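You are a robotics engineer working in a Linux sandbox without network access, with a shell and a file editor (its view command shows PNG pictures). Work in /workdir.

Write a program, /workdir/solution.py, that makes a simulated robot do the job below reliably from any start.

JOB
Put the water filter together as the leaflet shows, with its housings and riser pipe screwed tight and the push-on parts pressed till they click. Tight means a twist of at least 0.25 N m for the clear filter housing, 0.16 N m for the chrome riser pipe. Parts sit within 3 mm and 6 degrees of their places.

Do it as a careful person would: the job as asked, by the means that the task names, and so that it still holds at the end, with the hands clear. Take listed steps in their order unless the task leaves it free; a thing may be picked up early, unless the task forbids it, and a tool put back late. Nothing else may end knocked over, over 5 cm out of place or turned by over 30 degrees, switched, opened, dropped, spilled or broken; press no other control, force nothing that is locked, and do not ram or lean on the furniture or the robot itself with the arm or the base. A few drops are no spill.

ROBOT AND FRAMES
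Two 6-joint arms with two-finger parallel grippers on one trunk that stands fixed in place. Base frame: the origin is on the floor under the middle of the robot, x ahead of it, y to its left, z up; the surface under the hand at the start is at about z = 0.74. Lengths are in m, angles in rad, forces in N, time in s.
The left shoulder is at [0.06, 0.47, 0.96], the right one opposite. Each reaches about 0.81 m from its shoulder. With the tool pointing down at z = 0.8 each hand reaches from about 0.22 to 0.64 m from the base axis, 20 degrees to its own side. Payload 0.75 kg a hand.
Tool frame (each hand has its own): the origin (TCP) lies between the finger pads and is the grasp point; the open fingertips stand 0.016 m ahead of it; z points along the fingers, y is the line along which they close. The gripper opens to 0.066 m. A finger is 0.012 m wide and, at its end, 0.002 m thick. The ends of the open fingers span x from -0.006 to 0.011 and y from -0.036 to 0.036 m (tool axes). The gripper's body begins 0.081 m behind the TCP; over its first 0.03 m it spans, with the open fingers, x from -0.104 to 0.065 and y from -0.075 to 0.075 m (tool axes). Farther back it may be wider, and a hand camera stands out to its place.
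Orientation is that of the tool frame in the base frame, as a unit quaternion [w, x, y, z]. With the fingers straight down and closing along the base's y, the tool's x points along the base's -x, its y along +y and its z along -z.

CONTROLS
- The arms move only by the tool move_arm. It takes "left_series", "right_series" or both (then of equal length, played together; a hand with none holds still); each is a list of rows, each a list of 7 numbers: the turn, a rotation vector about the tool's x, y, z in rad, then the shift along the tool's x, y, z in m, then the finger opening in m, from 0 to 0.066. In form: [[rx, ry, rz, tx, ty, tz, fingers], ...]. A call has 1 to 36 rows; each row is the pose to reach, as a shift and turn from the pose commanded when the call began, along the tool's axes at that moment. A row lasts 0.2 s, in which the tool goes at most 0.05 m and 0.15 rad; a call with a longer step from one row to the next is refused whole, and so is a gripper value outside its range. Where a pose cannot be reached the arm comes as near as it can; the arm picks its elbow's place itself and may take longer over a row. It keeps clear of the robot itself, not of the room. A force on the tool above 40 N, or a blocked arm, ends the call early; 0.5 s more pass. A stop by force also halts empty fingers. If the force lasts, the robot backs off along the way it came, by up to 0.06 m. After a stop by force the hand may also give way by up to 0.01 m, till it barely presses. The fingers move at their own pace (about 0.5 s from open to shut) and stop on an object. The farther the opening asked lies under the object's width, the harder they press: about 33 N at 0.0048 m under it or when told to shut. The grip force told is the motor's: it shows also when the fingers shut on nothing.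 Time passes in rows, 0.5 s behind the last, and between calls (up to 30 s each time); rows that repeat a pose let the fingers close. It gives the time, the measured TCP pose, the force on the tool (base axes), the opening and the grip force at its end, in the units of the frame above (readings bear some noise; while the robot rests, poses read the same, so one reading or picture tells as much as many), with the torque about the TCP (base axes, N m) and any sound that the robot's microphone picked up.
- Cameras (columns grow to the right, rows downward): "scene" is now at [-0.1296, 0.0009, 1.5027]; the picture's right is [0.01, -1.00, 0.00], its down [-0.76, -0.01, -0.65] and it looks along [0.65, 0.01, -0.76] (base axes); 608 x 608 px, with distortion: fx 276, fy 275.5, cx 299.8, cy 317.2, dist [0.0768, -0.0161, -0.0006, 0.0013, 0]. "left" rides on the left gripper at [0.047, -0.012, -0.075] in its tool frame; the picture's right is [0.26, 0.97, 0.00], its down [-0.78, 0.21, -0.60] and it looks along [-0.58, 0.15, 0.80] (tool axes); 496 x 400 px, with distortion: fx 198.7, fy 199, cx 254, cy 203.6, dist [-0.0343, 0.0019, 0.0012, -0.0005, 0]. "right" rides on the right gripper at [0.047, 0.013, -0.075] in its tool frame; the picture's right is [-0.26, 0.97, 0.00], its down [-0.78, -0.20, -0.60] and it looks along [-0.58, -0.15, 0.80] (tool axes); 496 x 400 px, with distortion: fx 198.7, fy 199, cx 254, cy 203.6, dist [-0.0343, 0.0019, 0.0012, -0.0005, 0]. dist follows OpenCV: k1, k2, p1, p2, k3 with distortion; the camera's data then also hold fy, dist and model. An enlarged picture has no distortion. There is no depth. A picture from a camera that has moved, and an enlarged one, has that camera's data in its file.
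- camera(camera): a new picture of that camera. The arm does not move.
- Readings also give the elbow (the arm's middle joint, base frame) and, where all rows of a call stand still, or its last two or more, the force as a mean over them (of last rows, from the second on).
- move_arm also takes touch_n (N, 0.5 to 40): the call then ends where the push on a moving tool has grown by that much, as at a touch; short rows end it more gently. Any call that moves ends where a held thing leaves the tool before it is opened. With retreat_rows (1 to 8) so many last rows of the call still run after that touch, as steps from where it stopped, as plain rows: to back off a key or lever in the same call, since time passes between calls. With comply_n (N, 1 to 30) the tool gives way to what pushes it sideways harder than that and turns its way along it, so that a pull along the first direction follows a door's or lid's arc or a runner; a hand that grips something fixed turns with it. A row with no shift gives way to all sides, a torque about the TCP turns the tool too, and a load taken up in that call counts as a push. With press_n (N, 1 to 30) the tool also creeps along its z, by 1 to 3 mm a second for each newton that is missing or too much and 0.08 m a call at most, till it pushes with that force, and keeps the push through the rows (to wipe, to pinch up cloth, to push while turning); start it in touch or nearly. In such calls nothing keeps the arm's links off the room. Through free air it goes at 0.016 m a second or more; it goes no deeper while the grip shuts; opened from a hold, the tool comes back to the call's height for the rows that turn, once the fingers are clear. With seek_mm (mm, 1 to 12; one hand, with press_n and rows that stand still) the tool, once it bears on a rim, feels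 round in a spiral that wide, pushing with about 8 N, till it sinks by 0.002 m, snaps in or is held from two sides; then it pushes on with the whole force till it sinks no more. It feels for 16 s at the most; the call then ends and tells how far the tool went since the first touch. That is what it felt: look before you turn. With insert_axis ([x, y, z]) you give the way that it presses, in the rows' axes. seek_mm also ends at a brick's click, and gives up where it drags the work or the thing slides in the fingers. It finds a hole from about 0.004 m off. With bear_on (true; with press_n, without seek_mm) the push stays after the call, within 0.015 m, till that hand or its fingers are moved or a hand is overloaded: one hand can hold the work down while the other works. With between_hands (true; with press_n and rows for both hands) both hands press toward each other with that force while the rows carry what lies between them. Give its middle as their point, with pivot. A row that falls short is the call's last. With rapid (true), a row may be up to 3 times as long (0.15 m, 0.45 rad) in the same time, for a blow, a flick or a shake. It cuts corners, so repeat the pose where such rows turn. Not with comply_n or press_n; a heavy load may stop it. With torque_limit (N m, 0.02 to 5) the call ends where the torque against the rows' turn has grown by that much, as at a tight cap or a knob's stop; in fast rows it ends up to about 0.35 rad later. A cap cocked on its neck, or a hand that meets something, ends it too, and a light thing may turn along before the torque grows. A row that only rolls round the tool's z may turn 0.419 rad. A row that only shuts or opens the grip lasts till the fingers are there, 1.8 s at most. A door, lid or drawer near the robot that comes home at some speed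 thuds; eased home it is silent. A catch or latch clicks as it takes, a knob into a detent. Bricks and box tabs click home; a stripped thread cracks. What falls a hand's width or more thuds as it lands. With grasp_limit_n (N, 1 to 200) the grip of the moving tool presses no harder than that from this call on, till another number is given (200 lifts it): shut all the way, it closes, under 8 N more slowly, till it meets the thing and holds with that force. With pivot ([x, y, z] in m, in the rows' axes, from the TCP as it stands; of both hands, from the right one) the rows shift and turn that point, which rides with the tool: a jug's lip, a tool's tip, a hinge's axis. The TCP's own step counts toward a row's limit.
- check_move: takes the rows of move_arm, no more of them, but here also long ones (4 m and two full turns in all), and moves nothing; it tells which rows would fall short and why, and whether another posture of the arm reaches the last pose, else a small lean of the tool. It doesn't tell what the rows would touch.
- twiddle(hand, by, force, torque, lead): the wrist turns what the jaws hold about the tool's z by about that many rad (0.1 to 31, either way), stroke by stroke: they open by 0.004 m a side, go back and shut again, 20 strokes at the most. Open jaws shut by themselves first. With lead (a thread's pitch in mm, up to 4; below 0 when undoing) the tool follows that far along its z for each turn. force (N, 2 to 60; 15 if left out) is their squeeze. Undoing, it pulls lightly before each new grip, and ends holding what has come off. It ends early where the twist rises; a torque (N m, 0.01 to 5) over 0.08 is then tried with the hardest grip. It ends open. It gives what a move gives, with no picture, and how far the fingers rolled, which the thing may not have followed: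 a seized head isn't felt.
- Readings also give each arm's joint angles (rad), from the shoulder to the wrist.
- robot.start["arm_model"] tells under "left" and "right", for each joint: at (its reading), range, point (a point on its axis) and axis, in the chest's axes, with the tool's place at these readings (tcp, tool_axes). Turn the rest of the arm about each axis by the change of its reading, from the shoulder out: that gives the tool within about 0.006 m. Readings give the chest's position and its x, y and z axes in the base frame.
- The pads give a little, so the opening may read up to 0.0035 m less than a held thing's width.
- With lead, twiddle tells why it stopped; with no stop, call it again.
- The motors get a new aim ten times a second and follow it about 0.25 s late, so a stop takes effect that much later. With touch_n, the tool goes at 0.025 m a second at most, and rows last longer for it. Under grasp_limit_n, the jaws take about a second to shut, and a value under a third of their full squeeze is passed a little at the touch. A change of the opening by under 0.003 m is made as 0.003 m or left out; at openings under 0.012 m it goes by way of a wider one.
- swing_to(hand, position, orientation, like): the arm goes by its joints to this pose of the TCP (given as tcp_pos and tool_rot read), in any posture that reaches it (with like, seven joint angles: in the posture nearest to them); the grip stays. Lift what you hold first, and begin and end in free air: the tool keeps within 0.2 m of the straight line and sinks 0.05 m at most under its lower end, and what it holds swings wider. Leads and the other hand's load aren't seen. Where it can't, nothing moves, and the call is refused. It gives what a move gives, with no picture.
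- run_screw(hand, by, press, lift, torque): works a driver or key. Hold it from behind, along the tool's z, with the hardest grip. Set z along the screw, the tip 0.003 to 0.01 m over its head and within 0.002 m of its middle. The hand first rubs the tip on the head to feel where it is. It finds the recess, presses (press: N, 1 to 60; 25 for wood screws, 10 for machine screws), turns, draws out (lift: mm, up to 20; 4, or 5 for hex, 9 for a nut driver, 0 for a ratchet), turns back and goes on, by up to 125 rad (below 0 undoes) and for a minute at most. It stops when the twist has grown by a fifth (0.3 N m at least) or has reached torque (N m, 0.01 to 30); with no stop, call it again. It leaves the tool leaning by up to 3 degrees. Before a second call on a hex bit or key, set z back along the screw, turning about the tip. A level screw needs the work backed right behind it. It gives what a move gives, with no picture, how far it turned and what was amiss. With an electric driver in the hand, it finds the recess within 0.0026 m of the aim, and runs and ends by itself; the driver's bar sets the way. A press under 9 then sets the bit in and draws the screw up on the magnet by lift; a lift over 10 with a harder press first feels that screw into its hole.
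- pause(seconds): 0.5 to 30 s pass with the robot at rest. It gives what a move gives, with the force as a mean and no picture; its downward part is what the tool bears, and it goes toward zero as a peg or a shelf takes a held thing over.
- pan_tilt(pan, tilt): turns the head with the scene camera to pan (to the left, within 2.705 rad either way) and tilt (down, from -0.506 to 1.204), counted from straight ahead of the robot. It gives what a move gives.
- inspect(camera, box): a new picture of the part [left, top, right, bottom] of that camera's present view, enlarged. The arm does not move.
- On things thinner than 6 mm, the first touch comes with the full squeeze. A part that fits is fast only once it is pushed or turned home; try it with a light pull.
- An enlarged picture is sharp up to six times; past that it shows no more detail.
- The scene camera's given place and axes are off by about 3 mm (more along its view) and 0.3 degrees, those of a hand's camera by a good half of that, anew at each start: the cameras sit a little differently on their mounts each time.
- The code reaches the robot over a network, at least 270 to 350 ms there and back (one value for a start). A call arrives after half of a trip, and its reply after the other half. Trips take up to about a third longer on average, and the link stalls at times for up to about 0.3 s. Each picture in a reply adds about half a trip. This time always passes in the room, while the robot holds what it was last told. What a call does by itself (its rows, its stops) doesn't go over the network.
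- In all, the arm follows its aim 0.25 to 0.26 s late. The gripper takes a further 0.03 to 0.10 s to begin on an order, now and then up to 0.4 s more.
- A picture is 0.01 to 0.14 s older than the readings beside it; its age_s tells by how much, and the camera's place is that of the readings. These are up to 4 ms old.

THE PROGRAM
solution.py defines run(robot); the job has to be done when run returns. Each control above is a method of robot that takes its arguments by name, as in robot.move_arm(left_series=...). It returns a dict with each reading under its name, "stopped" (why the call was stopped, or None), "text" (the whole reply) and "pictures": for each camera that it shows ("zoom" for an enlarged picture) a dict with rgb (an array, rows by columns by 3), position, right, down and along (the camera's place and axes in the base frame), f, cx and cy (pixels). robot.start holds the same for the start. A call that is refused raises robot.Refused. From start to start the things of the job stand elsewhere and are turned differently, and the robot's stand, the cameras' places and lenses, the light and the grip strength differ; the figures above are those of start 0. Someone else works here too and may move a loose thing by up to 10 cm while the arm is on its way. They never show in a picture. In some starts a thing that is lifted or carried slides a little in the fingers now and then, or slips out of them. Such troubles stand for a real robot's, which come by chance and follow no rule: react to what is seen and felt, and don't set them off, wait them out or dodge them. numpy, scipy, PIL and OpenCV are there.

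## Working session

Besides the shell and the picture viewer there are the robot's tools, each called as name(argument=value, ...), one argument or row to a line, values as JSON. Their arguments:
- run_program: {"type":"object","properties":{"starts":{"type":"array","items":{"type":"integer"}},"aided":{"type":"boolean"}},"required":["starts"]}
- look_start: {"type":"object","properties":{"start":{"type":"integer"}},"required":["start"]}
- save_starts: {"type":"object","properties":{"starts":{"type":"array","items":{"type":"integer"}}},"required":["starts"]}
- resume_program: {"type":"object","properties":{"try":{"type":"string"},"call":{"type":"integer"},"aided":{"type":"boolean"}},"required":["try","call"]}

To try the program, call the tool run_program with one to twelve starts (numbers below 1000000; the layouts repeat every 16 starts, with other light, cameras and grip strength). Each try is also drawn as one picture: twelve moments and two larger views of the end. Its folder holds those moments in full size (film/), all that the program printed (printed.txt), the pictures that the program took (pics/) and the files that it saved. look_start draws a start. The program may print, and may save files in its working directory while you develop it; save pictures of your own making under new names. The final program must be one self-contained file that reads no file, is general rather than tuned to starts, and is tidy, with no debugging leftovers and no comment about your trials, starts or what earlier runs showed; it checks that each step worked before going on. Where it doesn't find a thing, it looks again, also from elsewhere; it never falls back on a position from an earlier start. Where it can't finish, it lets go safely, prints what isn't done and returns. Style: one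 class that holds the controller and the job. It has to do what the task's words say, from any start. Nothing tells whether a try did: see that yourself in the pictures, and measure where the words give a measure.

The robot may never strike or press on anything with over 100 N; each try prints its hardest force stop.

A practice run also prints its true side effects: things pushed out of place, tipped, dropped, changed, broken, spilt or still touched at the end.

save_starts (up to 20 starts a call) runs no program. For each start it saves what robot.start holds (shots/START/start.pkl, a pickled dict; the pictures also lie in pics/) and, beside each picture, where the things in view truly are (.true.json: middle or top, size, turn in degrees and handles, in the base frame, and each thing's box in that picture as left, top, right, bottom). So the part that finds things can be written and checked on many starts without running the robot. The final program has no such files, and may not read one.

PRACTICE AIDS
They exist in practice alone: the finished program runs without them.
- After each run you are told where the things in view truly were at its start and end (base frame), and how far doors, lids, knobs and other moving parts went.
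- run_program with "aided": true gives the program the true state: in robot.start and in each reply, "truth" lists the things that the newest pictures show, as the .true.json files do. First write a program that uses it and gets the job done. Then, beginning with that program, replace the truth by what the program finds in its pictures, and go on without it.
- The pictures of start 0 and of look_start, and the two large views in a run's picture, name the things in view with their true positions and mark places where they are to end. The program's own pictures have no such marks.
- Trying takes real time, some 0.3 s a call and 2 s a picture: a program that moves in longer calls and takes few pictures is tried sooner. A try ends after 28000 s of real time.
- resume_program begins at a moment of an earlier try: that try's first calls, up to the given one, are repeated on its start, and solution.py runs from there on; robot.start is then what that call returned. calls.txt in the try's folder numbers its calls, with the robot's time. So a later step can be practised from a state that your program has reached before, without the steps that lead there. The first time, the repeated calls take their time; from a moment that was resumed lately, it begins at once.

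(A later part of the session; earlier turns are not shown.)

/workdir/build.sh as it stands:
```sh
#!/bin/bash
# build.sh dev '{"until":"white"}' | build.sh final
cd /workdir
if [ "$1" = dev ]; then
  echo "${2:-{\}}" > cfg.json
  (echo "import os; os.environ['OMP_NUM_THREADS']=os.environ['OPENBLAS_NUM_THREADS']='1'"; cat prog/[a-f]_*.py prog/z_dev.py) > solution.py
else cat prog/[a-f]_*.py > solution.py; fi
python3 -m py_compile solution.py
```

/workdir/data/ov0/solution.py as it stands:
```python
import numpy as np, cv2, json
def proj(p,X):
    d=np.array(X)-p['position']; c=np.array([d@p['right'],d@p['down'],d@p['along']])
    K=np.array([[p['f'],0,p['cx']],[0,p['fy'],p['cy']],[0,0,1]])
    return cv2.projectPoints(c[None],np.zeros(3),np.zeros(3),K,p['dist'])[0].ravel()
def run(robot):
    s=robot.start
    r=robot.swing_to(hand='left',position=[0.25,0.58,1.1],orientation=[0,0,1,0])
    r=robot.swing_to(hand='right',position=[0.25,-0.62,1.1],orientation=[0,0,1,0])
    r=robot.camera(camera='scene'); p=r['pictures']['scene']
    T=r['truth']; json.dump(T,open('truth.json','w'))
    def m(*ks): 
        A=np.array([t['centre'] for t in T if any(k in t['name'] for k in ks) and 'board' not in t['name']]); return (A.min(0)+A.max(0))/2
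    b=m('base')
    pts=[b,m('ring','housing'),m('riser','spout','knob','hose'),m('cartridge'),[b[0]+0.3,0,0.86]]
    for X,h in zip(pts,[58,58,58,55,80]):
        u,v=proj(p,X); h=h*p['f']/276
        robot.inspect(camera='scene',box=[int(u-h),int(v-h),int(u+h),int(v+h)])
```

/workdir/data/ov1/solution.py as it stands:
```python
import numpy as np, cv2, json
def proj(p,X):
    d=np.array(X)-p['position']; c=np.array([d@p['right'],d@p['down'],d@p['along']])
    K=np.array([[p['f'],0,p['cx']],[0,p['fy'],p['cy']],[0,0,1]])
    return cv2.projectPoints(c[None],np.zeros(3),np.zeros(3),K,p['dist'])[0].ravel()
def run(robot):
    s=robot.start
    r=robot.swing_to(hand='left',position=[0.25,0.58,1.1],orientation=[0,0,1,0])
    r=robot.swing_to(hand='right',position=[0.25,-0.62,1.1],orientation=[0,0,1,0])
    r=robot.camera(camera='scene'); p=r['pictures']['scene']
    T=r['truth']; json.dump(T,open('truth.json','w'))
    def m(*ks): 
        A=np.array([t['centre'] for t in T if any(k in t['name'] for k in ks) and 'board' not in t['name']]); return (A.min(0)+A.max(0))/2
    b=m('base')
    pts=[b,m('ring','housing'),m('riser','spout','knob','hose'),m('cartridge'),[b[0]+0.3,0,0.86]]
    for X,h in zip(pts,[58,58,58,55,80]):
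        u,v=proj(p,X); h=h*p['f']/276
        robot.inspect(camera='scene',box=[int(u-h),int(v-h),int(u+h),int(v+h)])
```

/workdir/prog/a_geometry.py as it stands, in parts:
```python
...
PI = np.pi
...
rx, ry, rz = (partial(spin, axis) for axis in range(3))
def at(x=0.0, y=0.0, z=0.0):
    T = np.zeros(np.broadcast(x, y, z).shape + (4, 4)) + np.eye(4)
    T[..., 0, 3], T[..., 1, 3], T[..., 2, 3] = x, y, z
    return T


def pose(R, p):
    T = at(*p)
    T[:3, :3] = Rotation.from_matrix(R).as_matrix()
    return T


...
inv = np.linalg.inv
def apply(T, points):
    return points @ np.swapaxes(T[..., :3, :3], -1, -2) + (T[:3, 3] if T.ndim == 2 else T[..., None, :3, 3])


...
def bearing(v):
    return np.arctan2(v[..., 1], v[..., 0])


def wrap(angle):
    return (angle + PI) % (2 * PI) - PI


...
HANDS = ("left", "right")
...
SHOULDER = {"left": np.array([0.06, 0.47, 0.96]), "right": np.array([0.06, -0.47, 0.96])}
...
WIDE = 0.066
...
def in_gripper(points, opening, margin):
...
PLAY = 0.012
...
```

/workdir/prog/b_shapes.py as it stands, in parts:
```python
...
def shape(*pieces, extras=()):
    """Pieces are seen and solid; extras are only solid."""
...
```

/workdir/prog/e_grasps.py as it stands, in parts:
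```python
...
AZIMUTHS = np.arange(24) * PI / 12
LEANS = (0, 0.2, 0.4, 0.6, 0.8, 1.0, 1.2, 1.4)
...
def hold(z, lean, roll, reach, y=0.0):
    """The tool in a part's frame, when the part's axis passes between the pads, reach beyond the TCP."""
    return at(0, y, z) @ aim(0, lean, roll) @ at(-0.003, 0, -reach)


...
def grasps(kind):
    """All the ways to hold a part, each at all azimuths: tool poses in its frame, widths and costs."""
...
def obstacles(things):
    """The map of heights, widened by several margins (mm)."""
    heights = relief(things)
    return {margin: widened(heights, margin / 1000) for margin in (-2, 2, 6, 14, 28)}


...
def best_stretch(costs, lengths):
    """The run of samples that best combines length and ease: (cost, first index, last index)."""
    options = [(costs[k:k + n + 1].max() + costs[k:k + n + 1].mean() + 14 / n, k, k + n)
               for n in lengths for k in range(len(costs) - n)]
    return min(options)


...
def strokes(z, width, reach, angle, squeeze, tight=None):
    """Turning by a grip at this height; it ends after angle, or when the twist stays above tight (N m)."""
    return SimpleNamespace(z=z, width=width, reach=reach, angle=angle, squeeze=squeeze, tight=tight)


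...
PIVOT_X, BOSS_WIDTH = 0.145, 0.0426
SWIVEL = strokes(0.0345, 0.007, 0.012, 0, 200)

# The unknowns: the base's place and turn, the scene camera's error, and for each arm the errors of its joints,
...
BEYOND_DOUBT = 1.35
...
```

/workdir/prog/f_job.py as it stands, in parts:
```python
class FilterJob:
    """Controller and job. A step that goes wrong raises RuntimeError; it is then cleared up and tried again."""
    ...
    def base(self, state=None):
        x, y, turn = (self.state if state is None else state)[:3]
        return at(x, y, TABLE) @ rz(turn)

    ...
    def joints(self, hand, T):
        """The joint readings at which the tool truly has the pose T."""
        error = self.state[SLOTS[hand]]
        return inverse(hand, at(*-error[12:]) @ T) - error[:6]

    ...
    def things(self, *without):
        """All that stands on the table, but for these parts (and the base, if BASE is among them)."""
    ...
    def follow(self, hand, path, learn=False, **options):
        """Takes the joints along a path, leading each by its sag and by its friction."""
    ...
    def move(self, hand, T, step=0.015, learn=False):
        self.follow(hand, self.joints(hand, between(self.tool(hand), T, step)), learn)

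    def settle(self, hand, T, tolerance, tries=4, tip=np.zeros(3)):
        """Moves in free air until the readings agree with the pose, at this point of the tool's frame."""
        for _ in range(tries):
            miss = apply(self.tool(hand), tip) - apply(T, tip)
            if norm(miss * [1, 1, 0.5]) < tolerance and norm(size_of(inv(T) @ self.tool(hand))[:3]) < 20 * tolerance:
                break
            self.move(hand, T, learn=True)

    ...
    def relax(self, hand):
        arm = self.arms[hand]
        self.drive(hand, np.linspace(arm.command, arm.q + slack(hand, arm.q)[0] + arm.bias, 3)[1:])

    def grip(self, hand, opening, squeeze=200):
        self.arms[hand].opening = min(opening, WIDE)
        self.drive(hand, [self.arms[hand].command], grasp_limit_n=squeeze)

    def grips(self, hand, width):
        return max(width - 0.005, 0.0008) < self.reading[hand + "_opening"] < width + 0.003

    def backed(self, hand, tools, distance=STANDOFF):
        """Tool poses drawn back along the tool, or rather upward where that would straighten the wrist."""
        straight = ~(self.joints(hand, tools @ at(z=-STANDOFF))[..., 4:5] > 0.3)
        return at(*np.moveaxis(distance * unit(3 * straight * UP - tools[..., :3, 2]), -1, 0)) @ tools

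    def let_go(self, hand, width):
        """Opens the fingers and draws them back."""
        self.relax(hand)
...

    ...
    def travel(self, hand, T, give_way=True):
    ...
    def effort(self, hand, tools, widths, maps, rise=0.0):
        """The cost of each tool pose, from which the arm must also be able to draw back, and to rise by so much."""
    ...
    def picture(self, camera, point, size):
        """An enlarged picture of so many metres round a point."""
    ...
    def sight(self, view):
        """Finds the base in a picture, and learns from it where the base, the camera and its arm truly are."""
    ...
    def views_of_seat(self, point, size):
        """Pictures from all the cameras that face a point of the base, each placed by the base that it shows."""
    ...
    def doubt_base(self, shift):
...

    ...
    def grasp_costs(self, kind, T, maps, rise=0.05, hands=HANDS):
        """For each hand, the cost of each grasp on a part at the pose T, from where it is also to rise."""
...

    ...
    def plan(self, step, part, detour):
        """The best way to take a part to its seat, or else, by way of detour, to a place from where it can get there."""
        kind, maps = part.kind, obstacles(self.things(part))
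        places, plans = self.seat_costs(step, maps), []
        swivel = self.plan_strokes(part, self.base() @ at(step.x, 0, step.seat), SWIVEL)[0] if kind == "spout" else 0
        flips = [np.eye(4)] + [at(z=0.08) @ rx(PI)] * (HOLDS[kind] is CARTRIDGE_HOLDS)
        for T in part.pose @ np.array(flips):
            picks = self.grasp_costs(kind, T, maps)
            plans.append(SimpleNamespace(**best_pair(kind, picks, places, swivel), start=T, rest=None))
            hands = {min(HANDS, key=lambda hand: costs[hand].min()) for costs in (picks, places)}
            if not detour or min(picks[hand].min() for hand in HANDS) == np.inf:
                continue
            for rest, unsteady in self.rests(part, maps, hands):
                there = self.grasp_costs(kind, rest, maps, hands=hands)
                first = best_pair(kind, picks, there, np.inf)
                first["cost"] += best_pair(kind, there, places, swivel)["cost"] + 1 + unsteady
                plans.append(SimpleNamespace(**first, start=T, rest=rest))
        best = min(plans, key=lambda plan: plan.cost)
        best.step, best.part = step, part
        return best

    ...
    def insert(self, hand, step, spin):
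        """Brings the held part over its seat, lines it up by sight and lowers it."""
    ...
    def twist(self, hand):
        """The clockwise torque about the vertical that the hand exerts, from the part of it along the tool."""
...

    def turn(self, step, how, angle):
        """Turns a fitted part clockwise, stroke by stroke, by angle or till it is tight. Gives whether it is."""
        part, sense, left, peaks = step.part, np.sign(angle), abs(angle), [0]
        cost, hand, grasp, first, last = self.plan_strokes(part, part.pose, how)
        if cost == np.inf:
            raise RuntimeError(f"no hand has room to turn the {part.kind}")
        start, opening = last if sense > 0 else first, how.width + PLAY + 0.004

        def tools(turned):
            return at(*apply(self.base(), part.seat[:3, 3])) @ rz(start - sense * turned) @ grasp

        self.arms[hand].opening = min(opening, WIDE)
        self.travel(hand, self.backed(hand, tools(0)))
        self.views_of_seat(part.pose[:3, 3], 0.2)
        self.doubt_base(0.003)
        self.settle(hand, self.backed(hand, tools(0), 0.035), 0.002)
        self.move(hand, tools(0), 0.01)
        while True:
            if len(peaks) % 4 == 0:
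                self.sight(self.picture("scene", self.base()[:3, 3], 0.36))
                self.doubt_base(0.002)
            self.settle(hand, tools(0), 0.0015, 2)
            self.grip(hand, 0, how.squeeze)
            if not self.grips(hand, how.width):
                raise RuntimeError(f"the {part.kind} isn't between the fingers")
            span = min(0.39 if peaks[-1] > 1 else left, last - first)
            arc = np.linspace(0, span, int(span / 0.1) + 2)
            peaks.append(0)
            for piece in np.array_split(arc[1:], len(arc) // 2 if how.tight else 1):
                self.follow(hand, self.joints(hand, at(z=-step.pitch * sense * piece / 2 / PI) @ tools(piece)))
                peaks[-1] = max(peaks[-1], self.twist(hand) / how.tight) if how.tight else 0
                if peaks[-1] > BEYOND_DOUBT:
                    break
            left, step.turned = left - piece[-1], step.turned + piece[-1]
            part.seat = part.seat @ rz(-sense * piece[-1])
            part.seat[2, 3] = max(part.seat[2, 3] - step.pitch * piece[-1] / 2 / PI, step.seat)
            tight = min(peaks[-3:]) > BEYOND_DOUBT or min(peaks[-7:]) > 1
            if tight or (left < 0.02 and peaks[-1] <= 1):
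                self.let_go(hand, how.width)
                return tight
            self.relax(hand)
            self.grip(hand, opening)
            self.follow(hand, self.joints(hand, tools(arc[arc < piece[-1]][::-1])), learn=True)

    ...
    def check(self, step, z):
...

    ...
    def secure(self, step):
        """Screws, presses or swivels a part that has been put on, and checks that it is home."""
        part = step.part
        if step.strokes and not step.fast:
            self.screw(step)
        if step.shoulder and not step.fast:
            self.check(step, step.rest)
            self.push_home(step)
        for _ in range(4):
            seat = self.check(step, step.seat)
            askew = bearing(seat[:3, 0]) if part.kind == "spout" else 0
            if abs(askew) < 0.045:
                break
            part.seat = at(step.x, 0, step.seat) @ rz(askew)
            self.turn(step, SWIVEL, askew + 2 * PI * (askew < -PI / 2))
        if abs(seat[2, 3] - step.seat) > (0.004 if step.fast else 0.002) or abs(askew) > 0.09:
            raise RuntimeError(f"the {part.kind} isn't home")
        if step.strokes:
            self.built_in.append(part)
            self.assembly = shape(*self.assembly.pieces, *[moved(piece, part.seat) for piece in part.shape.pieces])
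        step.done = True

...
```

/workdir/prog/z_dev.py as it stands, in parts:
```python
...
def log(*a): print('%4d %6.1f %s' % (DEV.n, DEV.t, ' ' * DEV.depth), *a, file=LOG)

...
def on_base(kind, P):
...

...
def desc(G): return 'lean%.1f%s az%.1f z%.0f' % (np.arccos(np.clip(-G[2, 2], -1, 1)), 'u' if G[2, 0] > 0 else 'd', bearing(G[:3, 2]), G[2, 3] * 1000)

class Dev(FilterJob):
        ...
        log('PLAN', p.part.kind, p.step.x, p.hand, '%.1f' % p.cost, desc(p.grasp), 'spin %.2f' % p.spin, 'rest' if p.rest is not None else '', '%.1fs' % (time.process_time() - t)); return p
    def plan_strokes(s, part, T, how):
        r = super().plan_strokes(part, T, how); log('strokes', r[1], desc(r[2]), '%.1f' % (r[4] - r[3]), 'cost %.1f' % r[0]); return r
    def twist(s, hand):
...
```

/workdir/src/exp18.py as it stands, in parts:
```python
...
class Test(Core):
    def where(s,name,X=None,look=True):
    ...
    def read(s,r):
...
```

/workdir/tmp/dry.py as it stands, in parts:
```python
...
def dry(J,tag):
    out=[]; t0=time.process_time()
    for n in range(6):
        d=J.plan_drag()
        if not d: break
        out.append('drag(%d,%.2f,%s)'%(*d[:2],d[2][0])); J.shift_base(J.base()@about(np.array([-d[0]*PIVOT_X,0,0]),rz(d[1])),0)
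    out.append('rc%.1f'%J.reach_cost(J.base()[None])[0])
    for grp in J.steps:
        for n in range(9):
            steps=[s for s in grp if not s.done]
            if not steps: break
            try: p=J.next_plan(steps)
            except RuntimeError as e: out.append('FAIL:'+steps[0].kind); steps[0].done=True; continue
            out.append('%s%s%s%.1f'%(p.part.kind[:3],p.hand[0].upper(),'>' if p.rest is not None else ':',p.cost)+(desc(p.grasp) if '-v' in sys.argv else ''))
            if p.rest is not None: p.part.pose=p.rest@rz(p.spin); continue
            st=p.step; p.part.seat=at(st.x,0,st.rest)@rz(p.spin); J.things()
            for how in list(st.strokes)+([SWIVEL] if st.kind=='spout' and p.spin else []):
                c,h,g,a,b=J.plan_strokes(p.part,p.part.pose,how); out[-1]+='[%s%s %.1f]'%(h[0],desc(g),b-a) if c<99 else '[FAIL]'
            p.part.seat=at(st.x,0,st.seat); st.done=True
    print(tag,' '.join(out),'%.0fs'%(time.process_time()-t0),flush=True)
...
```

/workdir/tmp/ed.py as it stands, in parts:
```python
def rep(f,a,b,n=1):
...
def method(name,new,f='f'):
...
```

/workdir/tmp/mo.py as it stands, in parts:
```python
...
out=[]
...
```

View /workdir/runs/043_start10/film.png

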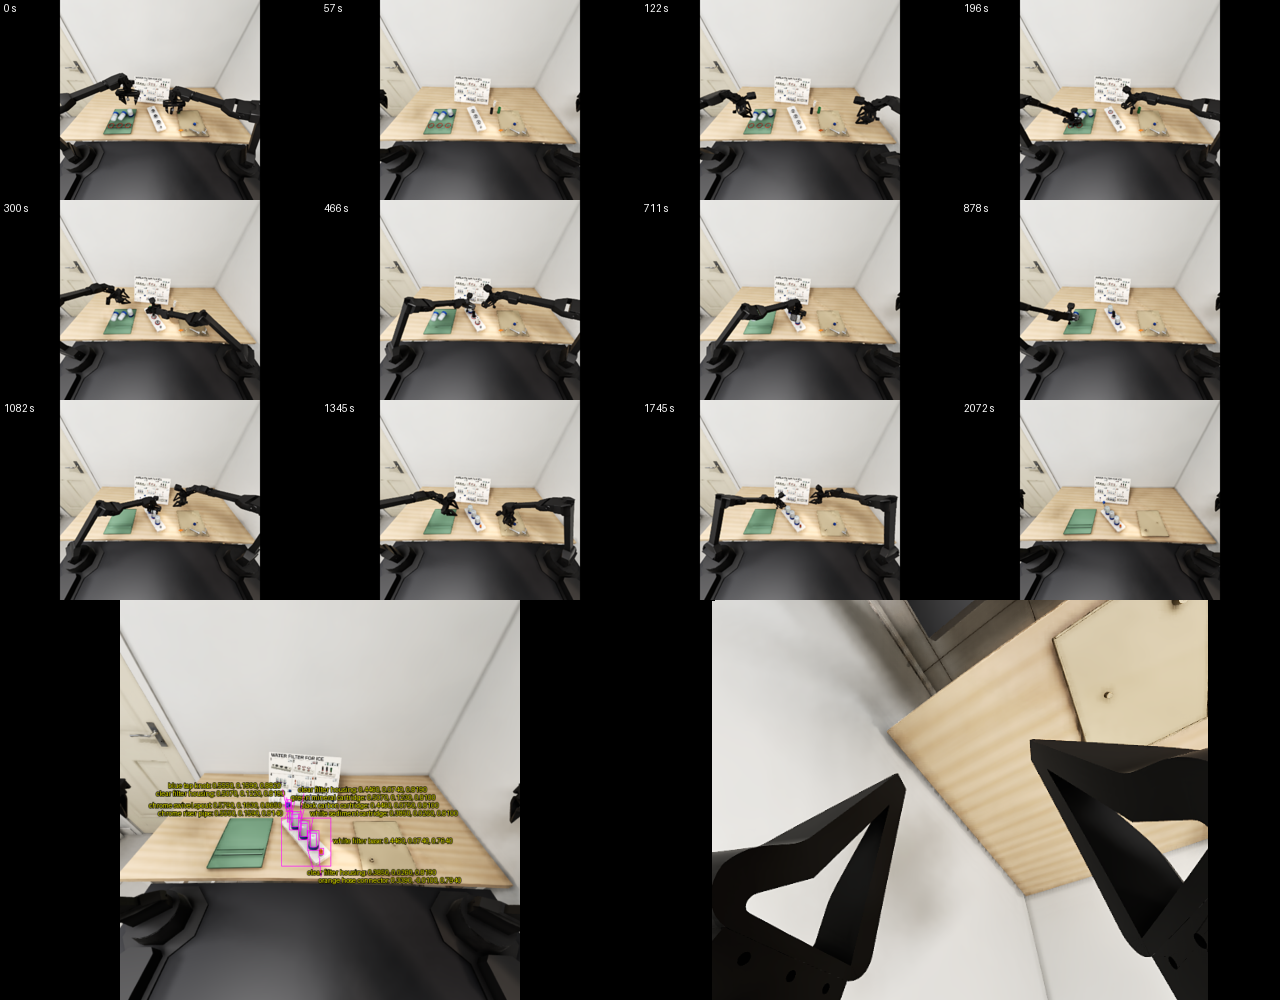

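```bash
cd /workdir && grep -n -i -A12 "spout" prog/b_shapes.py | sed -n 1,60p; python tmp/mo.py tmp/o.jpg 1000 runs/043_start10/ov/1180_spout.jpg runs/043_start10/ov/1195_spout.jpg; sed -n 1,125p prog/c_vision.py
```

```text
153:    "spout": shape(lathe([(0, 0), (12, 0), (12, 27.5), (3.5, 27.5), (3.5, 35.5), (2.3, 36.7), (0, 36.7)], "chrome"),
154-                   lathe([(0, 11), (4.5, 11), (4.5, 48), (0, 48)], "chrome", (), at(z=0.0195) @ rx(PI / 2 - 0.06)),
155-                   lathe([(0, 4.7), (4.5, 4.7), (4.5, 14.3), (0, 14.3)], "chrome", (), at(y=-0.0552))),
156-}


# ---------------------------------------------------------------- pictures

MIX = np.array([[0.2, 0.25, 0.15], [0.7, -0.7, 0], [0.4, 0.4, -0.8]], np.float32)
UNSEEN = (255, 0, 255)
FIT_ROUNDS = ((7, 3.5), (6, 2.5), (4, 1.5), (3, 1), (3, 0.8))


def as_view(picture):
    """A picture with its lens, and with the pose that the robot tells for its camera."""
    told = pose(np.column_stack([picture["right"], picture["down"], picture["along"]]), picture["position"])
    return SimpleNamespace(rgb=picture["rgb"], told=told, pose=told, dist=picture.get("dist"),
                           focal=np.array([picture["f"], picture.get("fy", picture["f"])]),
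                           middle=np.array([picture["cx"], picture["cy"]]), hides=None, play=1e-5)


def project(view, points):
    local = apply(inv(view.pose), points)
    xy = local[..., :2] / np.maximum(local[..., 2:], 1e-3)
    if view.dist is not None:
        k1, k2, p1, p2, k3 = view.dist
        r2 = np.minimum((xy ** 2).sum(-1, keepdims=True), 4)
        xy = xy * (1 + r2 * (k1 + r2 * (k2 + r2 * k3)) + 2 * (xy @ [[p2], [p1]])) + r2 * [p2, p1]
    return xy * view.focal + view.middle


def on_level(view, pixels, z):
    """Where the rays through pixels of an undistorted picture meet a level below the camera."""
    rays = np.insert((pixels - view.middle) / view.focal, 2, 1, axis=-1) @ view.pose[:3, :3].T
    return view.pose[:3, 3] + rays * (z - view.pose[2, 3]) / np.minimum(rays[..., 2:], -0.01)


def scale_at(view, point):
    """Pixels to the metre."""
    return view.focal[0] / max(apply(inv(view.pose), point)[2], 0.02)


def in_frame(view, pixels):
    return ((pixels > 3) & (pixels < np.array(view.rgb.shape[1::-1]) - 4)).all(-1)


def seen_edges(view, thing, T):
    """The shape's edges that the picture can show: points, pixels, outward normals, is it a contour."""
    points, tangents, outward, contour = outline(thing, apply(inv(T), view.pose[:3, 3]))
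    points = apply(T, points)
    pixels = project(view, points)
    along, out = (project(view, points + 1e-4 * way @ T[:3, :3].T) - pixels for way in (tangents, outward))
    normals = unit(along)[..., ::-1] * [1, -1]
    normals *= np.where((out * normals).sum((1, 2)) < 0, -1, 1)[:, None, None]
    seen = in_frame(view, pixels).all(1) & (norm(along).min(1) > 2.5e-5 * scale_at(view, apply(T, thing.centre)))
    if view.hides:
        seen[seen] = ~view.hides(points[seen].mean(1))
    return points[seen], pixels[seen], normals[seen], contour[seen]


def nearest_edges(view, pixels, normals, reach, sigma, step, shiny):
    """For each run of points, how far off the likeliest edge lies, and how clear it is (0 to 1).

    The outline of a shiny thing is fainter than what it mirrors, so there the outermost edge counts.
    """
    offsets = np.arange(-reach, reach + 6 * shiny + 0.25, 0.5)
    probes = (pixels[:, :, None] + step * offsets[:, None] * normals[:, :, None]).astype(np.float32)
    colours = cv2.remap(view.rgb, probes.reshape(-1, len(offsets), 2), None, cv2.INTER_LINEAR, None, cv2.BORDER_REPLICATE)
    tones = colours.reshape(len(pixels), 4, -1, 3).mean(1) @ MIX.T
    slope = 2 * norm(gaussian_filter1d(tones, 1.1 if shiny else 1.4, axis=1, order=1, mode="nearest"))
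    peaks = slope[:, 1:-1] * ((slope[:, 1:-1] >= slope[:, :-2]) & (slope[:, 1:-1] > slope[:, 2:]))
    clear, appeal, count = peaks / (peaks + (3 if shiny else 8)), np.sqrt(peaks), 4 * reach - 1
    if shiny:
        appeal = clear = 1.25 * clear[:, :count] * (1 - 0.9 * np.max([clear[:, k:k + count] for k in range(3, 13)], 0))
    best = (appeal * np.exp(-0.5 * (offsets[1:count + 1] / sigma) ** 2)).argmax(1)
    rows = np.arange(len(best))
    a, b, c = (slope[rows, best + k] for k in range(3))
    return step * (offsets[best + 1] + 0.25 * np.clip((a - c) / (a - 2 * b + c - 1e-9), -1, 1)), clear[rows, best]


def fit(views, thing, T, prior, guess=None, shifts=None):
    """Lays the shape's edges on those of the pictures.

    prior is the covariance of a turn about the shape's centre and a shift, around the pose T. The fit begins
    at guess, displaced in some pictures by shifts ({index: pixels}). Each picture may slide by its play (m).
    """
    centre = apply(T, thing.centre)
    scales = [scale_at(view, centre) for view in views]
    belief = np.diag(np.r_[np.zeros(6), np.repeat([(view.play * scale) ** -2 for view, scale in zip(views, scales)], 2)])
    belief[:6, :6] = inv(prior)
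    x = np.zeros(len(belief))
    if guess is not None:
        x[:6] = size_of(about(-centre, guess @ inv(T)))
    for reach, sigma in ((0, 2),) * bool(shifts) + FIT_ROUNDS:
        rows = []
        for k in range(len(views)) if reach else shifts:
            view, step = views[k], max(1.0, 0.0004 * scales[k])
            points, pixels, normals, _ = seen_edges(view, thing, about(centre, nudge(x)) @ T)
            if len(points) < 4:
                continue
            if reach:
                found, clear = nearest_edges(view, pixels + x[6 + 2 * k:8 + 2 * k], normals, reach, sigma, step, thing.colour == "chrome")
            else:
                found, clear = normals.mean(1) @ shifts[k], np.full(len(points), 0.5)
            pull = np.stack([((project(view, points + 1e-5 * way) - pixels) * normals).sum(2) / 1e-5 for way in np.eye(3)], -1)
            J = np.zeros((len(points), len(x)))
            J[:, :6] = np.concatenate([np.cross(points - centre - x[3:6], pull), pull], -1).mean(1)
            J[:, 6 + 2 * k:8 + 2 * k] = normals.mean(1)
            rows.append((J / step, found / step, clear))
        if not rows:
            return SimpleNamespace(pose=T, centre=centre, offset=np.zeros(6), cov=prior, quality=0.0, count=0)
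        J, found, clear = (np.concatenate(column) for column in zip(*rows))
        change, miss = np.zeros(len(x)), found * bool(reach)
        for _ in range(5):
            weight = clear / (miss ** 2 + sigma ** 2 / 4) / 4
            information = J.T @ (J * weight[:, None]) + belief
            change = np.linalg.solve(information, J.T @ (weight * found) - belief @ x)
            miss = found - J @ change
        x = x + change
    return SimpleNamespace(pose=about(centre, nudge(x)) @ T, centre=centre, offset=x[:6], cov=inv(information)[:6, :6],
                           quality=(clear * np.exp(-0.5 * (miss / 0.7) ** 2)).sum() / (len(miss) + 3), count=len(miss))


def search(view, thing, poses, reach, coarse, paints=None):
    """Slides the shape, in each pose, over the picture by up to reach pixels: (score, pose, shift), best first."""
    templates = []
    for T in poses:
        _, pixels, normals, contour = seen_edges(view, thing, T)
        if len(pixels) < 6:
```

View /workdir/tmp/o.jpg

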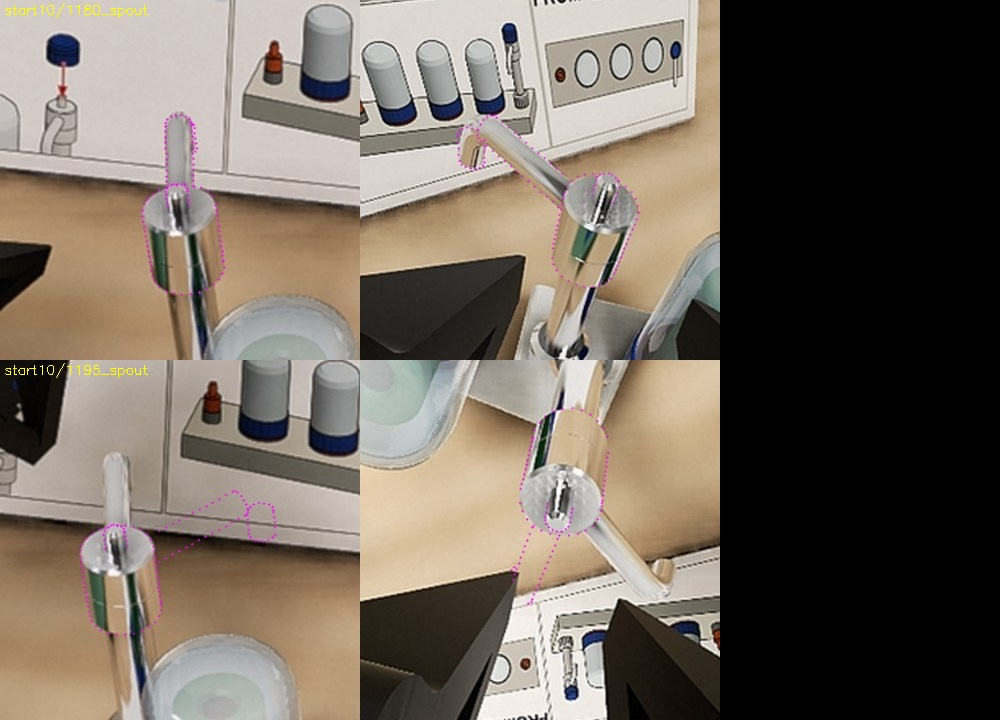

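```bash
cd /workdir && cat > tmp/e32.py <<'EOF'
def experiment(s):
    step = s.steps[5][0]; part = step.part; part.seat = at(step.x, 0, step.seat) @ rz(1.03); s.things()
    def yaw():
        s.picture('scene', part.pose[:3, 3], .4); return on_base('spout', part.pose @ at(z=.02)), on_base('riser', part.pose @ at(z=-.04))
    maps = obstacles(s.things(part)); poses, widths, costs = grasps('spout')
    c = s.grasp_costs('spout', part.pose, maps, hands=['left'])['left'] + s.grasp_costs('spout', part.pose @ rz(-.6), maps, hands=['left'])['left'] + costs + 100 * (widths < .02)[:, None]
    k, a = np.unravel_index(c.argmin(), c.shape); grasp = poses[k, a]; hand = 'left'; log(c.min(), desc(grasp))
    def tools(t): return s.base() @ part.seat @ rz(-t) @ grasp
    s.arms[hand].opening = .024 + PLAY + .004
    s.travel(hand, s.backed(hand, tools(0))); s.views_of_seat(part.pose[:3, 3], .2); log('yaw', yaw())
    s.settle(hand, s.backed(hand, tools(0), .035), .002); s.move(hand, tools(0), .01); s.settle(hand, tools(0), .0015, 2); s.grip(hand, 0, 200)
    for t in np.arange(1, 7) * .1:
        s.follow(hand, s.joints(hand, tools(np.array([t])))); log('t %.1f tw %.2f' % (t, FilterJob.twist(s, hand)), yaw())
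    s.let_go(hand, .024); log(yaw())
EOF
./build.sh dev '{"resume":"/workdir/runs/043_start10/st/1195.pkl","exp":"/workdir/tmp/e32.py"}'; head -3 runs/043_start10/calls.txt; tail -2 runs/043_start10/calls.txt
```

```text
1 0.9 s swing_to
2 1.9 s swing_to
3 5.4 s move_arm
1249 2066.9 s inspect
1250 2072.0 s move_arm
```

resume_program(
  try="043_start10",
  call=1195,
  aided=true,
)

```text
start 10: the program ran to its end; ended at 2002 s after 25 calls; force stops 0; side effects: none; picture: runs/044_start10/film.png
truly, at the start (base frame, m): white filter base middle [0.462, 0.039, 0.764], turned 23.0 degrees; red seal ring middle [0.361, 0.455, 0.757], turned 91.0 degrees; white sediment cartridge middle [0.646, -0.173, 0.78], turned 114.0 degrees; red seal ring middle [0.362, 0.377, 0.757], turned 91.0 degrees; black carbon cartridge middle [0.534, -0.128, 0.78], turned -10.0 degrees; red seal ring middle [0.364, 0.299, 0.757], turned 91.0 degrees; green mineral cartridge middle [0.54, -0.208, 0.788], turned 108.0 degrees; clear filter housing middle [0.451, 0.451, 0.774], turned -179.0 degrees; clear filter housing middle [0.462, 0.379, 0.774], turned 163.0 degrees; clear filter housing middle [0.494, 0.301, 0.793], turned 91.0 degrees; chrome riser pipe middle [0.316, -0.314, 0.759], turned -11.0 degrees; chrome swivel spout middle [0.318, -0.409, 0.757], turned -39.0 degrees; blue tap knob middle [0.392, -0.339, 0.756], turned -38.0 degrees; orange hose connector middle [0.319, -0.196, 0.76], turned -174.0 degrees; beige cartridge board middle [0.422, -0.311, 0.751], turned -89.0 degrees; green housing board middle [0.432, 0.378, 0.747], turned -89.0 degrees
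truly, at the end (base frame, m): white filter base middle [0.446, 0.074, 0.764], turned 38.0 degrees; red seal ring middle [0.384, 0.026, 0.772], turned 124.0 degrees; white sediment cartridge middle [0.385, 0.026, 0.81], turned 152.0 degrees; red seal ring middle [0.447, 0.074, 0.772], turned 126.0 degrees; black carbon cartridge middle [0.446, 0.074, 0.81], turned 27.0 degrees; red seal ring middle [0.507, 0.122, 0.772], turned 127.0 degrees; green mineral cartridge middle [0.507, 0.122, 0.81], turned 42.0 degrees; clear filter housing middle [0.446, 0.074, 0.819], turned 137.0 degrees; clear filter housing middle [0.385, 0.026, 0.819], turned -129.0 degrees; clear filter housing middle [0.508, 0.122, 0.819], turned 19.0 degrees; chrome riser pipe middle [0.555, 0.159, 0.814], turned -71.0 degrees; chrome swivel spout middle [0.579, 0.161, 0.865], turned 95.0 degrees; blue tap knob middle [0.392, -0.339, 0.756], turned -38.0 degrees; orange hose connector middle [0.339, -0.01, 0.794], turned -71.0 degrees; water filter leaflet middle [0.789, 0.095, 0.873], turned -98.0 degrees; green housing board middle [0.432, 0.378, 0.747], turned -89.0 degrees
```

```bash
cd /workdir && cut -c1-220 runs/044_start10/log.txt
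```

```text
1196    0.0  0.3490000000000001 lean0.4d az-2.4 z28
1200 1980.0  yaw ('[160. -12. 125.] t0 y59', '[138.  -0.  74.] t0 y-106')
1204 1987.7  grip 0.0228 33.1
1206 1988.7  t 0.1 tw 0.24 ('[158. -13. 125.] t0 y57', '[138.  -0.  74.] t0 y-109')
1208 1990.2  t 0.2 tw 0.26 ('[158. -13. 125.] t0 y57', '[138.  -0.  74.] t0 y-109')
1210 1991.8  t 0.3 tw 0.32 ('[158. -13. 125.] t0 y57', '[138.  -0.  74.] t0 y-109')
1212 1993.3  t 0.4 tw 0.34 ('[158. -13. 125.] t0 y57', '[138.  -0.  74.] t0 y-109')
1214 1994.8  t 0.5 tw 0.14 ('[158. -13. 125.] t0 y57', '[138.  -0.  74.] t0 y-109')
1216 1996.3  t 0.6 tw 0.22 ('[159. -15. 125.] t1 y57', '[138.  -2.  75.] t1 y-109')
1220 2001.1  ('[158. -13. 125.] t0 y57', '[138.  -0.  74.] t0 y-109')
1220 2001.1  END cpu 3 mem 149 undone ['knob']
```

```bash
cd /workdir
cat > tmp/p3.py <<'EOF'
import sys; sys.path.insert(0,'/workdir/tmp')
from ed import *
method('best_pair', '''
def best_pair(kind, picks, places):
    """The best hand and grasp for a pick and a place, and how the part is spun about its axis at the place.

    The spout alone isn't round, and stays as it is pressed on, so it is never spun.
    """
    poses, widths, costs = grasps(kind)
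    spins = wrap(AZIMUTHS - AZIMUTHS[:, None])
    barred = np.where((kind == "spout") & (spins != 0), np.inf, 0)
    totals = {hand: (costs + picks[hand])[:, :, None] + places[hand][:, None] + barred for hand in picks if hand in places}
    hand = min(totals, key=lambda hand: totals[hand].min())
    k, before, after = np.unravel_index(totals[hand].argmin(), totals[hand].shape)
    return {"cost": totals[hand].min(), "hand": hand, "grasp": poses[k, before], "width": widths[k], "spin": spins[before, after]}
''', 'e')
rep('e', "SWIVEL = strokes(0.0345, 0.007, 0.012, 0, 200)\n", "")
rep('f', """        swivel = self.plan_strokes(part, self.base() @ at(step.x, 0, step.seat), SWIVEL)[0] if kind == "spout" else 0\n""", "")
rep('f', "best_pair(kind, picks, places, swivel)", "best_pair(kind, picks, places)")
rep('f', "best_pair(kind, picks, there, np.inf)", "best_pair(kind, picks, there)")
rep('f', "best_pair(kind, there, places, swivel)", "best_pair(kind, there, places)")
method('plan_strokes', '''
    def plan_strokes(self, part, how):
        """The best way to turn a fitted part: hand, grasp, the heading where a stroke begins, and its length."""
        maps, options = obstacles(self.things(part)), []
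        foot = at(*part.pose[:3, 3])
        for hand, lean, roll in product(HANDS, LEANS[:7], (0, PI)):
            grasp = hold(how.z, lean, roll, how.reach)
            if in_gripper(apply(inv(grasp), part.shape.hull), how.width + 0.003, 0.001 * (how.width > 0.02)).any():
                continue
            headings = bearing(foot[:3, 3] - SHOULDER[hand]) + np.arange(-27, 28) * 0.1
            tools = foot @ rz(headings) @ grasp
            costs = self.effort(hand, tools, how.width, maps)
            costs[1:][abs(np.diff(self.joints(hand, tools), axis=0)).max(1) > 0.3] = np.inf
            cost, first, last = best_stretch(costs, (3, 5, 7, 10, 14, 18, 24, 32, 44))
            options.append((cost + lean, hand, grasp, headings[last], headings[last] - headings[first]))
        cost, *best = min(options, key=lambda option: option[0])
        if cost == np.inf:
            raise RuntimeError(f"no hand has room to turn the {part.kind}")
        return best
''')
method('turn', '''
    def turn(self, step, how, angle):
        """Turns a fitted part clockwise, stroke by stroke, by angle or till it is tight. Gives whether it is."""
        part, peaks, opening = step.part, [0], how.width + PLAY + 0.004
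        hand, grasp, start, longest = self.plan_strokes(part, how)

        def tools(turned):
            return at(*apply(self.base(), part.seat[:3, 3])) @ rz(start - turned) @ grasp

        self.arms[hand].opening = min(opening, WIDE)
        self.travel(hand, self.backed(hand, tools(0)))
        self.views_of_seat(part.pose[:3, 3], 0.2)
        self.doubt_base(0.003)
        self.settle(hand, self.backed(hand, tools(0), 0.035), 0.002)
        self.move(hand, tools(0), 0.01)
        while True:
            if len(peaks) % 4 == 0:
                self.sight(self.picture("scene", self.base()[:3, 3], 0.36))
                self.doubt_base(0.002)
            self.settle(hand, tools(0), 0.0015, 2)
            self.grip(hand, 0, how.squeeze)
            if not self.grips(hand, how.width):
                raise RuntimeError(f"the {part.kind} isn't between the fingers")
            span = min(0.39 if peaks[-1] > 1 else angle, longest)
            arc = np.linspace(0, span, int(span / 0.1) + 2)
            peaks.append(0)
            for piece in np.array_split(arc[1:], len(arc) // 2 if how.tight else 1):
                self.follow(hand, self.joints(hand, at(z=-step.pitch * piece / 2 / PI) @ tools(piece)))
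                peaks[-1] = max(peaks[-1], self.twist(hand) / how.tight) if how.tight else 0
                if peaks[-1] > BEYOND_DOUBT:
                    break
            angle, step.turned = angle - piece[-1], step.turned + piece[-1]
            part.seat = part.seat @ rz(-piece[-1])
            part.seat[2, 3] = max(part.seat[2, 3] - step.pitch * piece[-1] / 2 / PI, step.seat)
            tight = min(peaks[-3:]) > BEYOND_DOUBT or min(peaks[-7:]) > 1
            if tight or (angle < 0.02 and peaks[-1] <= 1):
                self.let_go(hand, how.width)
                return tight
            self.relax(hand)
            self.grip(hand, opening)
            self.follow(hand, self.joints(hand, tools(arc[arc < piece[-1]][::-1])), learn=True)
''')
rep('f', '''        """Screws, presses or swivels a part''', '''        """Screws or presses a part''')
rep('f', '''        for _ in range(4):
            seat = self.check(step, step.seat)
            askew = bearing(seat[:3, 0]) if part.kind == "spout" else 0
            if abs(askew) < 0.045:
                break
            part.seat = at(step.x, 0, step.seat) @ rz(askew)
            self.turn(step, SWIVEL, askew + 2 * PI * (askew < -PI / 2))
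        if abs(seat[2, 3] - step.seat) > (0.004 if step.fast else 0.002) or abs(askew) > 0.09:
            raise RuntimeError(f"the {part.kind} isn't home")
''', '''        seat = self.check(step, step.seat)
        if abs(seat[2, 3] - step.seat) > (0.004 if step.fast else 0.002):
            raise RuntimeError(f"the {part.kind} isn't home")
        if part.kind == "spout" and abs(bearing(seat[:3, 0])) > 0.1:
            print("The spout has clicked on askew, and can't be turned any more.")
''')
rep('z', '''    def plan_strokes(s, part, T, how):
        r = super().plan_strokes(part, T, how); log('strokes', r[1], desc(r[2]), '%.1f' % (r[4] - r[3]), 'cost %.1f' % r[0]); return r''',
'''    def plan_strokes(s, part, how):
        r = super().plan_strokes(part, how); log('strokes', r[0], desc(r[1]), '%.1f' % r[3]); return r''')
EOF
python tmp/p3.py && cat tmp/dry.py && cat tmp/syn.py; grep -h "track spout" runs/04[01]*/log.txt | grep -o "t[0-9]* y-\?[0-9]*$" | sort | uniq -c | sort -rn | head -30
```

```text
exec(open('/workdir/tmp/lib.py').read())
START=pickle.load(open(sorted(glob.glob('/workdir/shots/*/start.pkl'))[0],'rb'))
def desc(G):
    z=G[:3,2]; return 'b%.1f%s'%(np.arccos(np.clip(-z[2],-1,1)),'u' if G[2,0]>0 else 'd')
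def setup(i,jit=None):
    D=load(i); J=FilterJob(SimpleNamespace(start=START,Refused=KeyError)); sv=pickle.load(open(f'tmp/sv{i}.pkl','rb')); d=dict(sv)
    J.props=[SimpleNamespace(shape=s,pose=d[k]) for k,s in (('leaflet',LEAFLET),('gboard',GREEN_BOARD),('bboard',BEIGE_BOARD))]
    J.shift_base(d['base'],0); J.front=min(d['gboard'][0,3],d['bboard'][0,3])-.135; H=relief(J.props)
    TR=[t for t in D['truth']]; TR+=list({t['name']:t for v in D['views'] for t in v[2] if t['name'] not in [a['name'] for a in TR]}.values())
    e=(d['base'][:3,3]-[t for t in TR if kind(t)=='base'][0]['centre'])*[1,1,0]; sv=[a for a in sv]
    for p in J.parts:
        k=[n for n,a in enumerate(sv) if a[0]==p.kind][0]; T=sv.pop(k)[1]; c=apply(T,p.shape.centre); L=[t for t in TR if kind(t)==p.kind]
        if L and p.kind not in('ring','housing'):
            t=L[0]
            if norm(t['centre']+e-c)>.015 or abs(np.degrees(np.arccos(T[2,2]))-t['tilt'])>20:
                R=rz(np.radians(t['yaw']))@ry(np.radians(t['tilt'])); T=at(*(t['centre']+e-apply(R,p.shape.centre)))@R
        p.pose=set_down(p.shape,T,H)
    return J
def dry(J,tag):
    out=[]; t0=time.process_time()
    for n in range(6):
        d=J.plan_drag()
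        if not d: break
        out.append('drag(%d,%.2f,%s)'%(*d[:2],d[2][0])); J.shift_base(J.base()@about(np.array([-d[0]*PIVOT_X,0,0]),rz(d[1])),0)
    out.append('rc%.1f'%J.reach_cost(J.base()[None])[0])
    for grp in J.steps:
        for n in range(9):
            steps=[s for s in grp if not s.done]
            if not steps: break
            try: p=J.next_plan(steps)
            except RuntimeError as e: out.append('FAIL:'+steps[0].kind); steps[0].done=True; continue
            out.append('%s%s%s%.1f'%(p.part.kind[:3],p.hand[0].upper(),'>' if p.rest is not None else ':',p.cost)+(desc(p.grasp) if '-v' in sys.argv else ''))
            if p.rest is not None: p.part.pose=p.rest@rz(p.spin); continue
            st=p.step; p.part.seat=at(st.x,0,st.rest)@rz(p.spin); J.things()
            for how in list(st.strokes)+([SWIVEL] if st.kind=='spout' and p.spin else []):
                c,h,g,a,b=J.plan_strokes(p.part,p.part.pose,how); out[-1]+='[%s%s %.1f]'%(h[0],desc(g),b-a) if c<99 else '[FAIL]'
            p.part.seat=at(st.x,0,st.seat); st.done=True
    print(tag,' '.join(out),'%.0fs'%(time.process_time()-t0),flush=True)
if __name__=='__main__':
    for i in [int(a) for a in sys.argv[1:] if a!='-v']: dry(setup(i),i)
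__name__='x'
exec(open('/workdir/tmp/dry.py').read())
@lru_cache(None)
def proto(i): return setup(i)
def synth(seed):
    R=np.random.default_rng(seed); J=setup(int(R.integers(16))); K=proto(int(R.integers(16))); B=J.props[2].pose
    for p in J.parts[3:6]+J.parts[9:]: p.old,p.pose=p.pose,None
    b0=J.base()
    for n in range(300):
        T=at(b0[0,3]+R.uniform(-.05,.05),b0[1,3]+R.uniform(-.08,.08),TABLE)@rz(R.uniform(-PI,PI))
        H=widened(relief(J.things(BASE)),.004); P=apply(T,BASE.hull)
        if H[cells(P)].max()<TABLE+.001 and P[:,0].min()>J.front+.02: J.shift_base(T,0); break
    for p in J.parts[3:6]+J.parts[9:]:
        H0=relief(J.props); H=widened(relief([t for t in J.things() if not any(t is a for a in J.props)]),.012)
        for n in range(300):
            d=(R.uniform(.08,.29),R.uniform(-.13,.19)) if HOLDS[p.kind] is CARTRIDGE_HOLDS else (R.uniform(-.135,.11),R.uniform(-.14,.12))
            turn=RESTS[p.kind][0 if p.kind in('white','black','green','knob','connector') else 1 if p.kind=='riser' else R.integers(1,3)][0]
            T=set_down(p.shape,at(B[0,3]+d[0],B[1,3]+d[1],TABLE)@rz(R.uniform(-PI,PI))@laid(p.shape,turn),H0); P=apply(T,p.shape.hull)
            if H[cells(P)].max()<TABLE+.001 and H0[cells(P)].max()<TABLE+.013 and norm(P.mean(0)[:2]-SHOULDER['right'][:2])<.765 and (HOLDS[p.kind] is not CARTRIDGE_HOLDS or np.ptp(H0[cells(P)])<.002): break
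        p.pose=T if np.ptp(H0[cells(P)])<.002 else toppled(p.shape,T,H0)
    return J
if sys.argv[1]!='lib':
  for s in range(int(sys.argv[1]),int(sys.argv[2])):
    J=synth(s); dry(J,'%d B%d,%d,%d'%(s,*(J.state[:2]*1000),np.degrees(J.state[2])))
     15 t1 y0
     15 t0 y0
      3 t5 y0
      2 t3 y0
      2 t2 y0
      1 t6 y2
      1 t6 y-2
      1 t5 y4
      1 t4 y-2
      1 t2 y2
      1 t10 y-2
      1 t1 y2
      1 t1 y-2
      1 t0 y2
      1 t0 y-2
```

```bash
cd /workdir && python - <<'EOF'
s=open('tmp/dry.py').read()
s=s.replace("""            for how in list(st.strokes)+([SWIVEL] if st.kind=='spout' and p.spin else []):
                c,h,g,a,b=J.plan_strokes(p.part,p.part.pose,how); out[-1]+='[%s%s %.1f]'%(h[0],desc(g),b-a) if c<99 else '[FAIL]'
""","""            for how in st.strokes:
                try: h,g,a,b=J.plan_strokes(p.part,how); out[-1]+='[%s%s %.1f]'%(h[0],desc(g),b)
                except RuntimeError: out[-1]+='[FAIL]'
""")
open('tmp/dry.py','w').write(s)
EOF
nproc; ./build.sh dev '{}'; export OMP_NUM_THREADS=1 OPENBLAS_NUM_THREADS=1; (python tmp/dry.py 0 1 2 3 4 5 6 7 8 9 10 11 12 13 14 15 > tmp/d0.txt 2>&1 & python tmp/syn.py 0 24 > tmp/d1.txt 2>&1 & wait); for f in tmp/d0.txt tmp/d1.txt; do awk '{o=$1; for(i=2;i<=NF;i++) if($i~/spo|FAIL|^B/) o=o" "$i; printf "%s | ", o}' $f; echo; done
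```

```text
2
0 spoR>7.0 spoR:0.1 | 1 spoR:2.3 | 2 FAIL:spout | 3 spoR>4.3 spoL:0.4 | 4 spoR:3.5 | 5 spoR:1.7 | 6 spoR:3.1 | 7 spoR:5.6 | 8 spoR:2.5 | 9 spoR>3.6 spoR:0.3 | 10 FAIL:spout | 11 spoR:4.4 | 12 spoR:2.1 | 13 spoR:3.2 | 14 spoR:2.3 | 15 spoR>5.3 spoL:1.9 | 
0 B477,-13,-142 spoR>6.9 spoL:1.1 | 1 B531,73,161 spoR>3.9 spoL:0.0 | 2 B480,26,-148 spoR>6.3 spoR:0.3 | 3 B489,4,164 spoR:2.3 | 4 B485,64,108 spoR>4.2 spoL:0.0 | 5 B488,43,-77 spoR>9.5 spoR:0.2 | 6 B490,67,131 spoR>4.0 spoL:0.0 | 7 B490,128,-11 spoR>4.2 spoR:0.3 | 8 B523,54,103 spoR>5.1 spoL:0.0 | 9 B353,44,99 spoR>6.3 spoL:0.3 | 10 B514,-45,164 spoR:2.4 | 11 B525,-20,-52 FAIL:spout | 12 B487,17,-156 spoR:2.7 | 13 B476,23,-85 spoR>3.8 spoR:0.2 | 14 B541,-22,26 spoR>4.8 spoL:0.7 | 15 B472,-51,-163 spoR>9.7 spoR:4.1 | 16 B504,4,174 spoR:3.3 | 17 B486,121,-174 spoR>5.0 spoL:1.8 | 18 B462,-61,-150 spoR>5.5 spoR:0.3 | 19 B487,-79,-158 spoR:3.4 | 20 B436,-86,8 spoR:5.1 | 21 B546,-25,-147 spoR:2.2 | 22 B491,-105,-8 spoR>4.7 spoR:0.6 | 23 B493,48,101 spoR>6.1 spoL:0.1 | 
```

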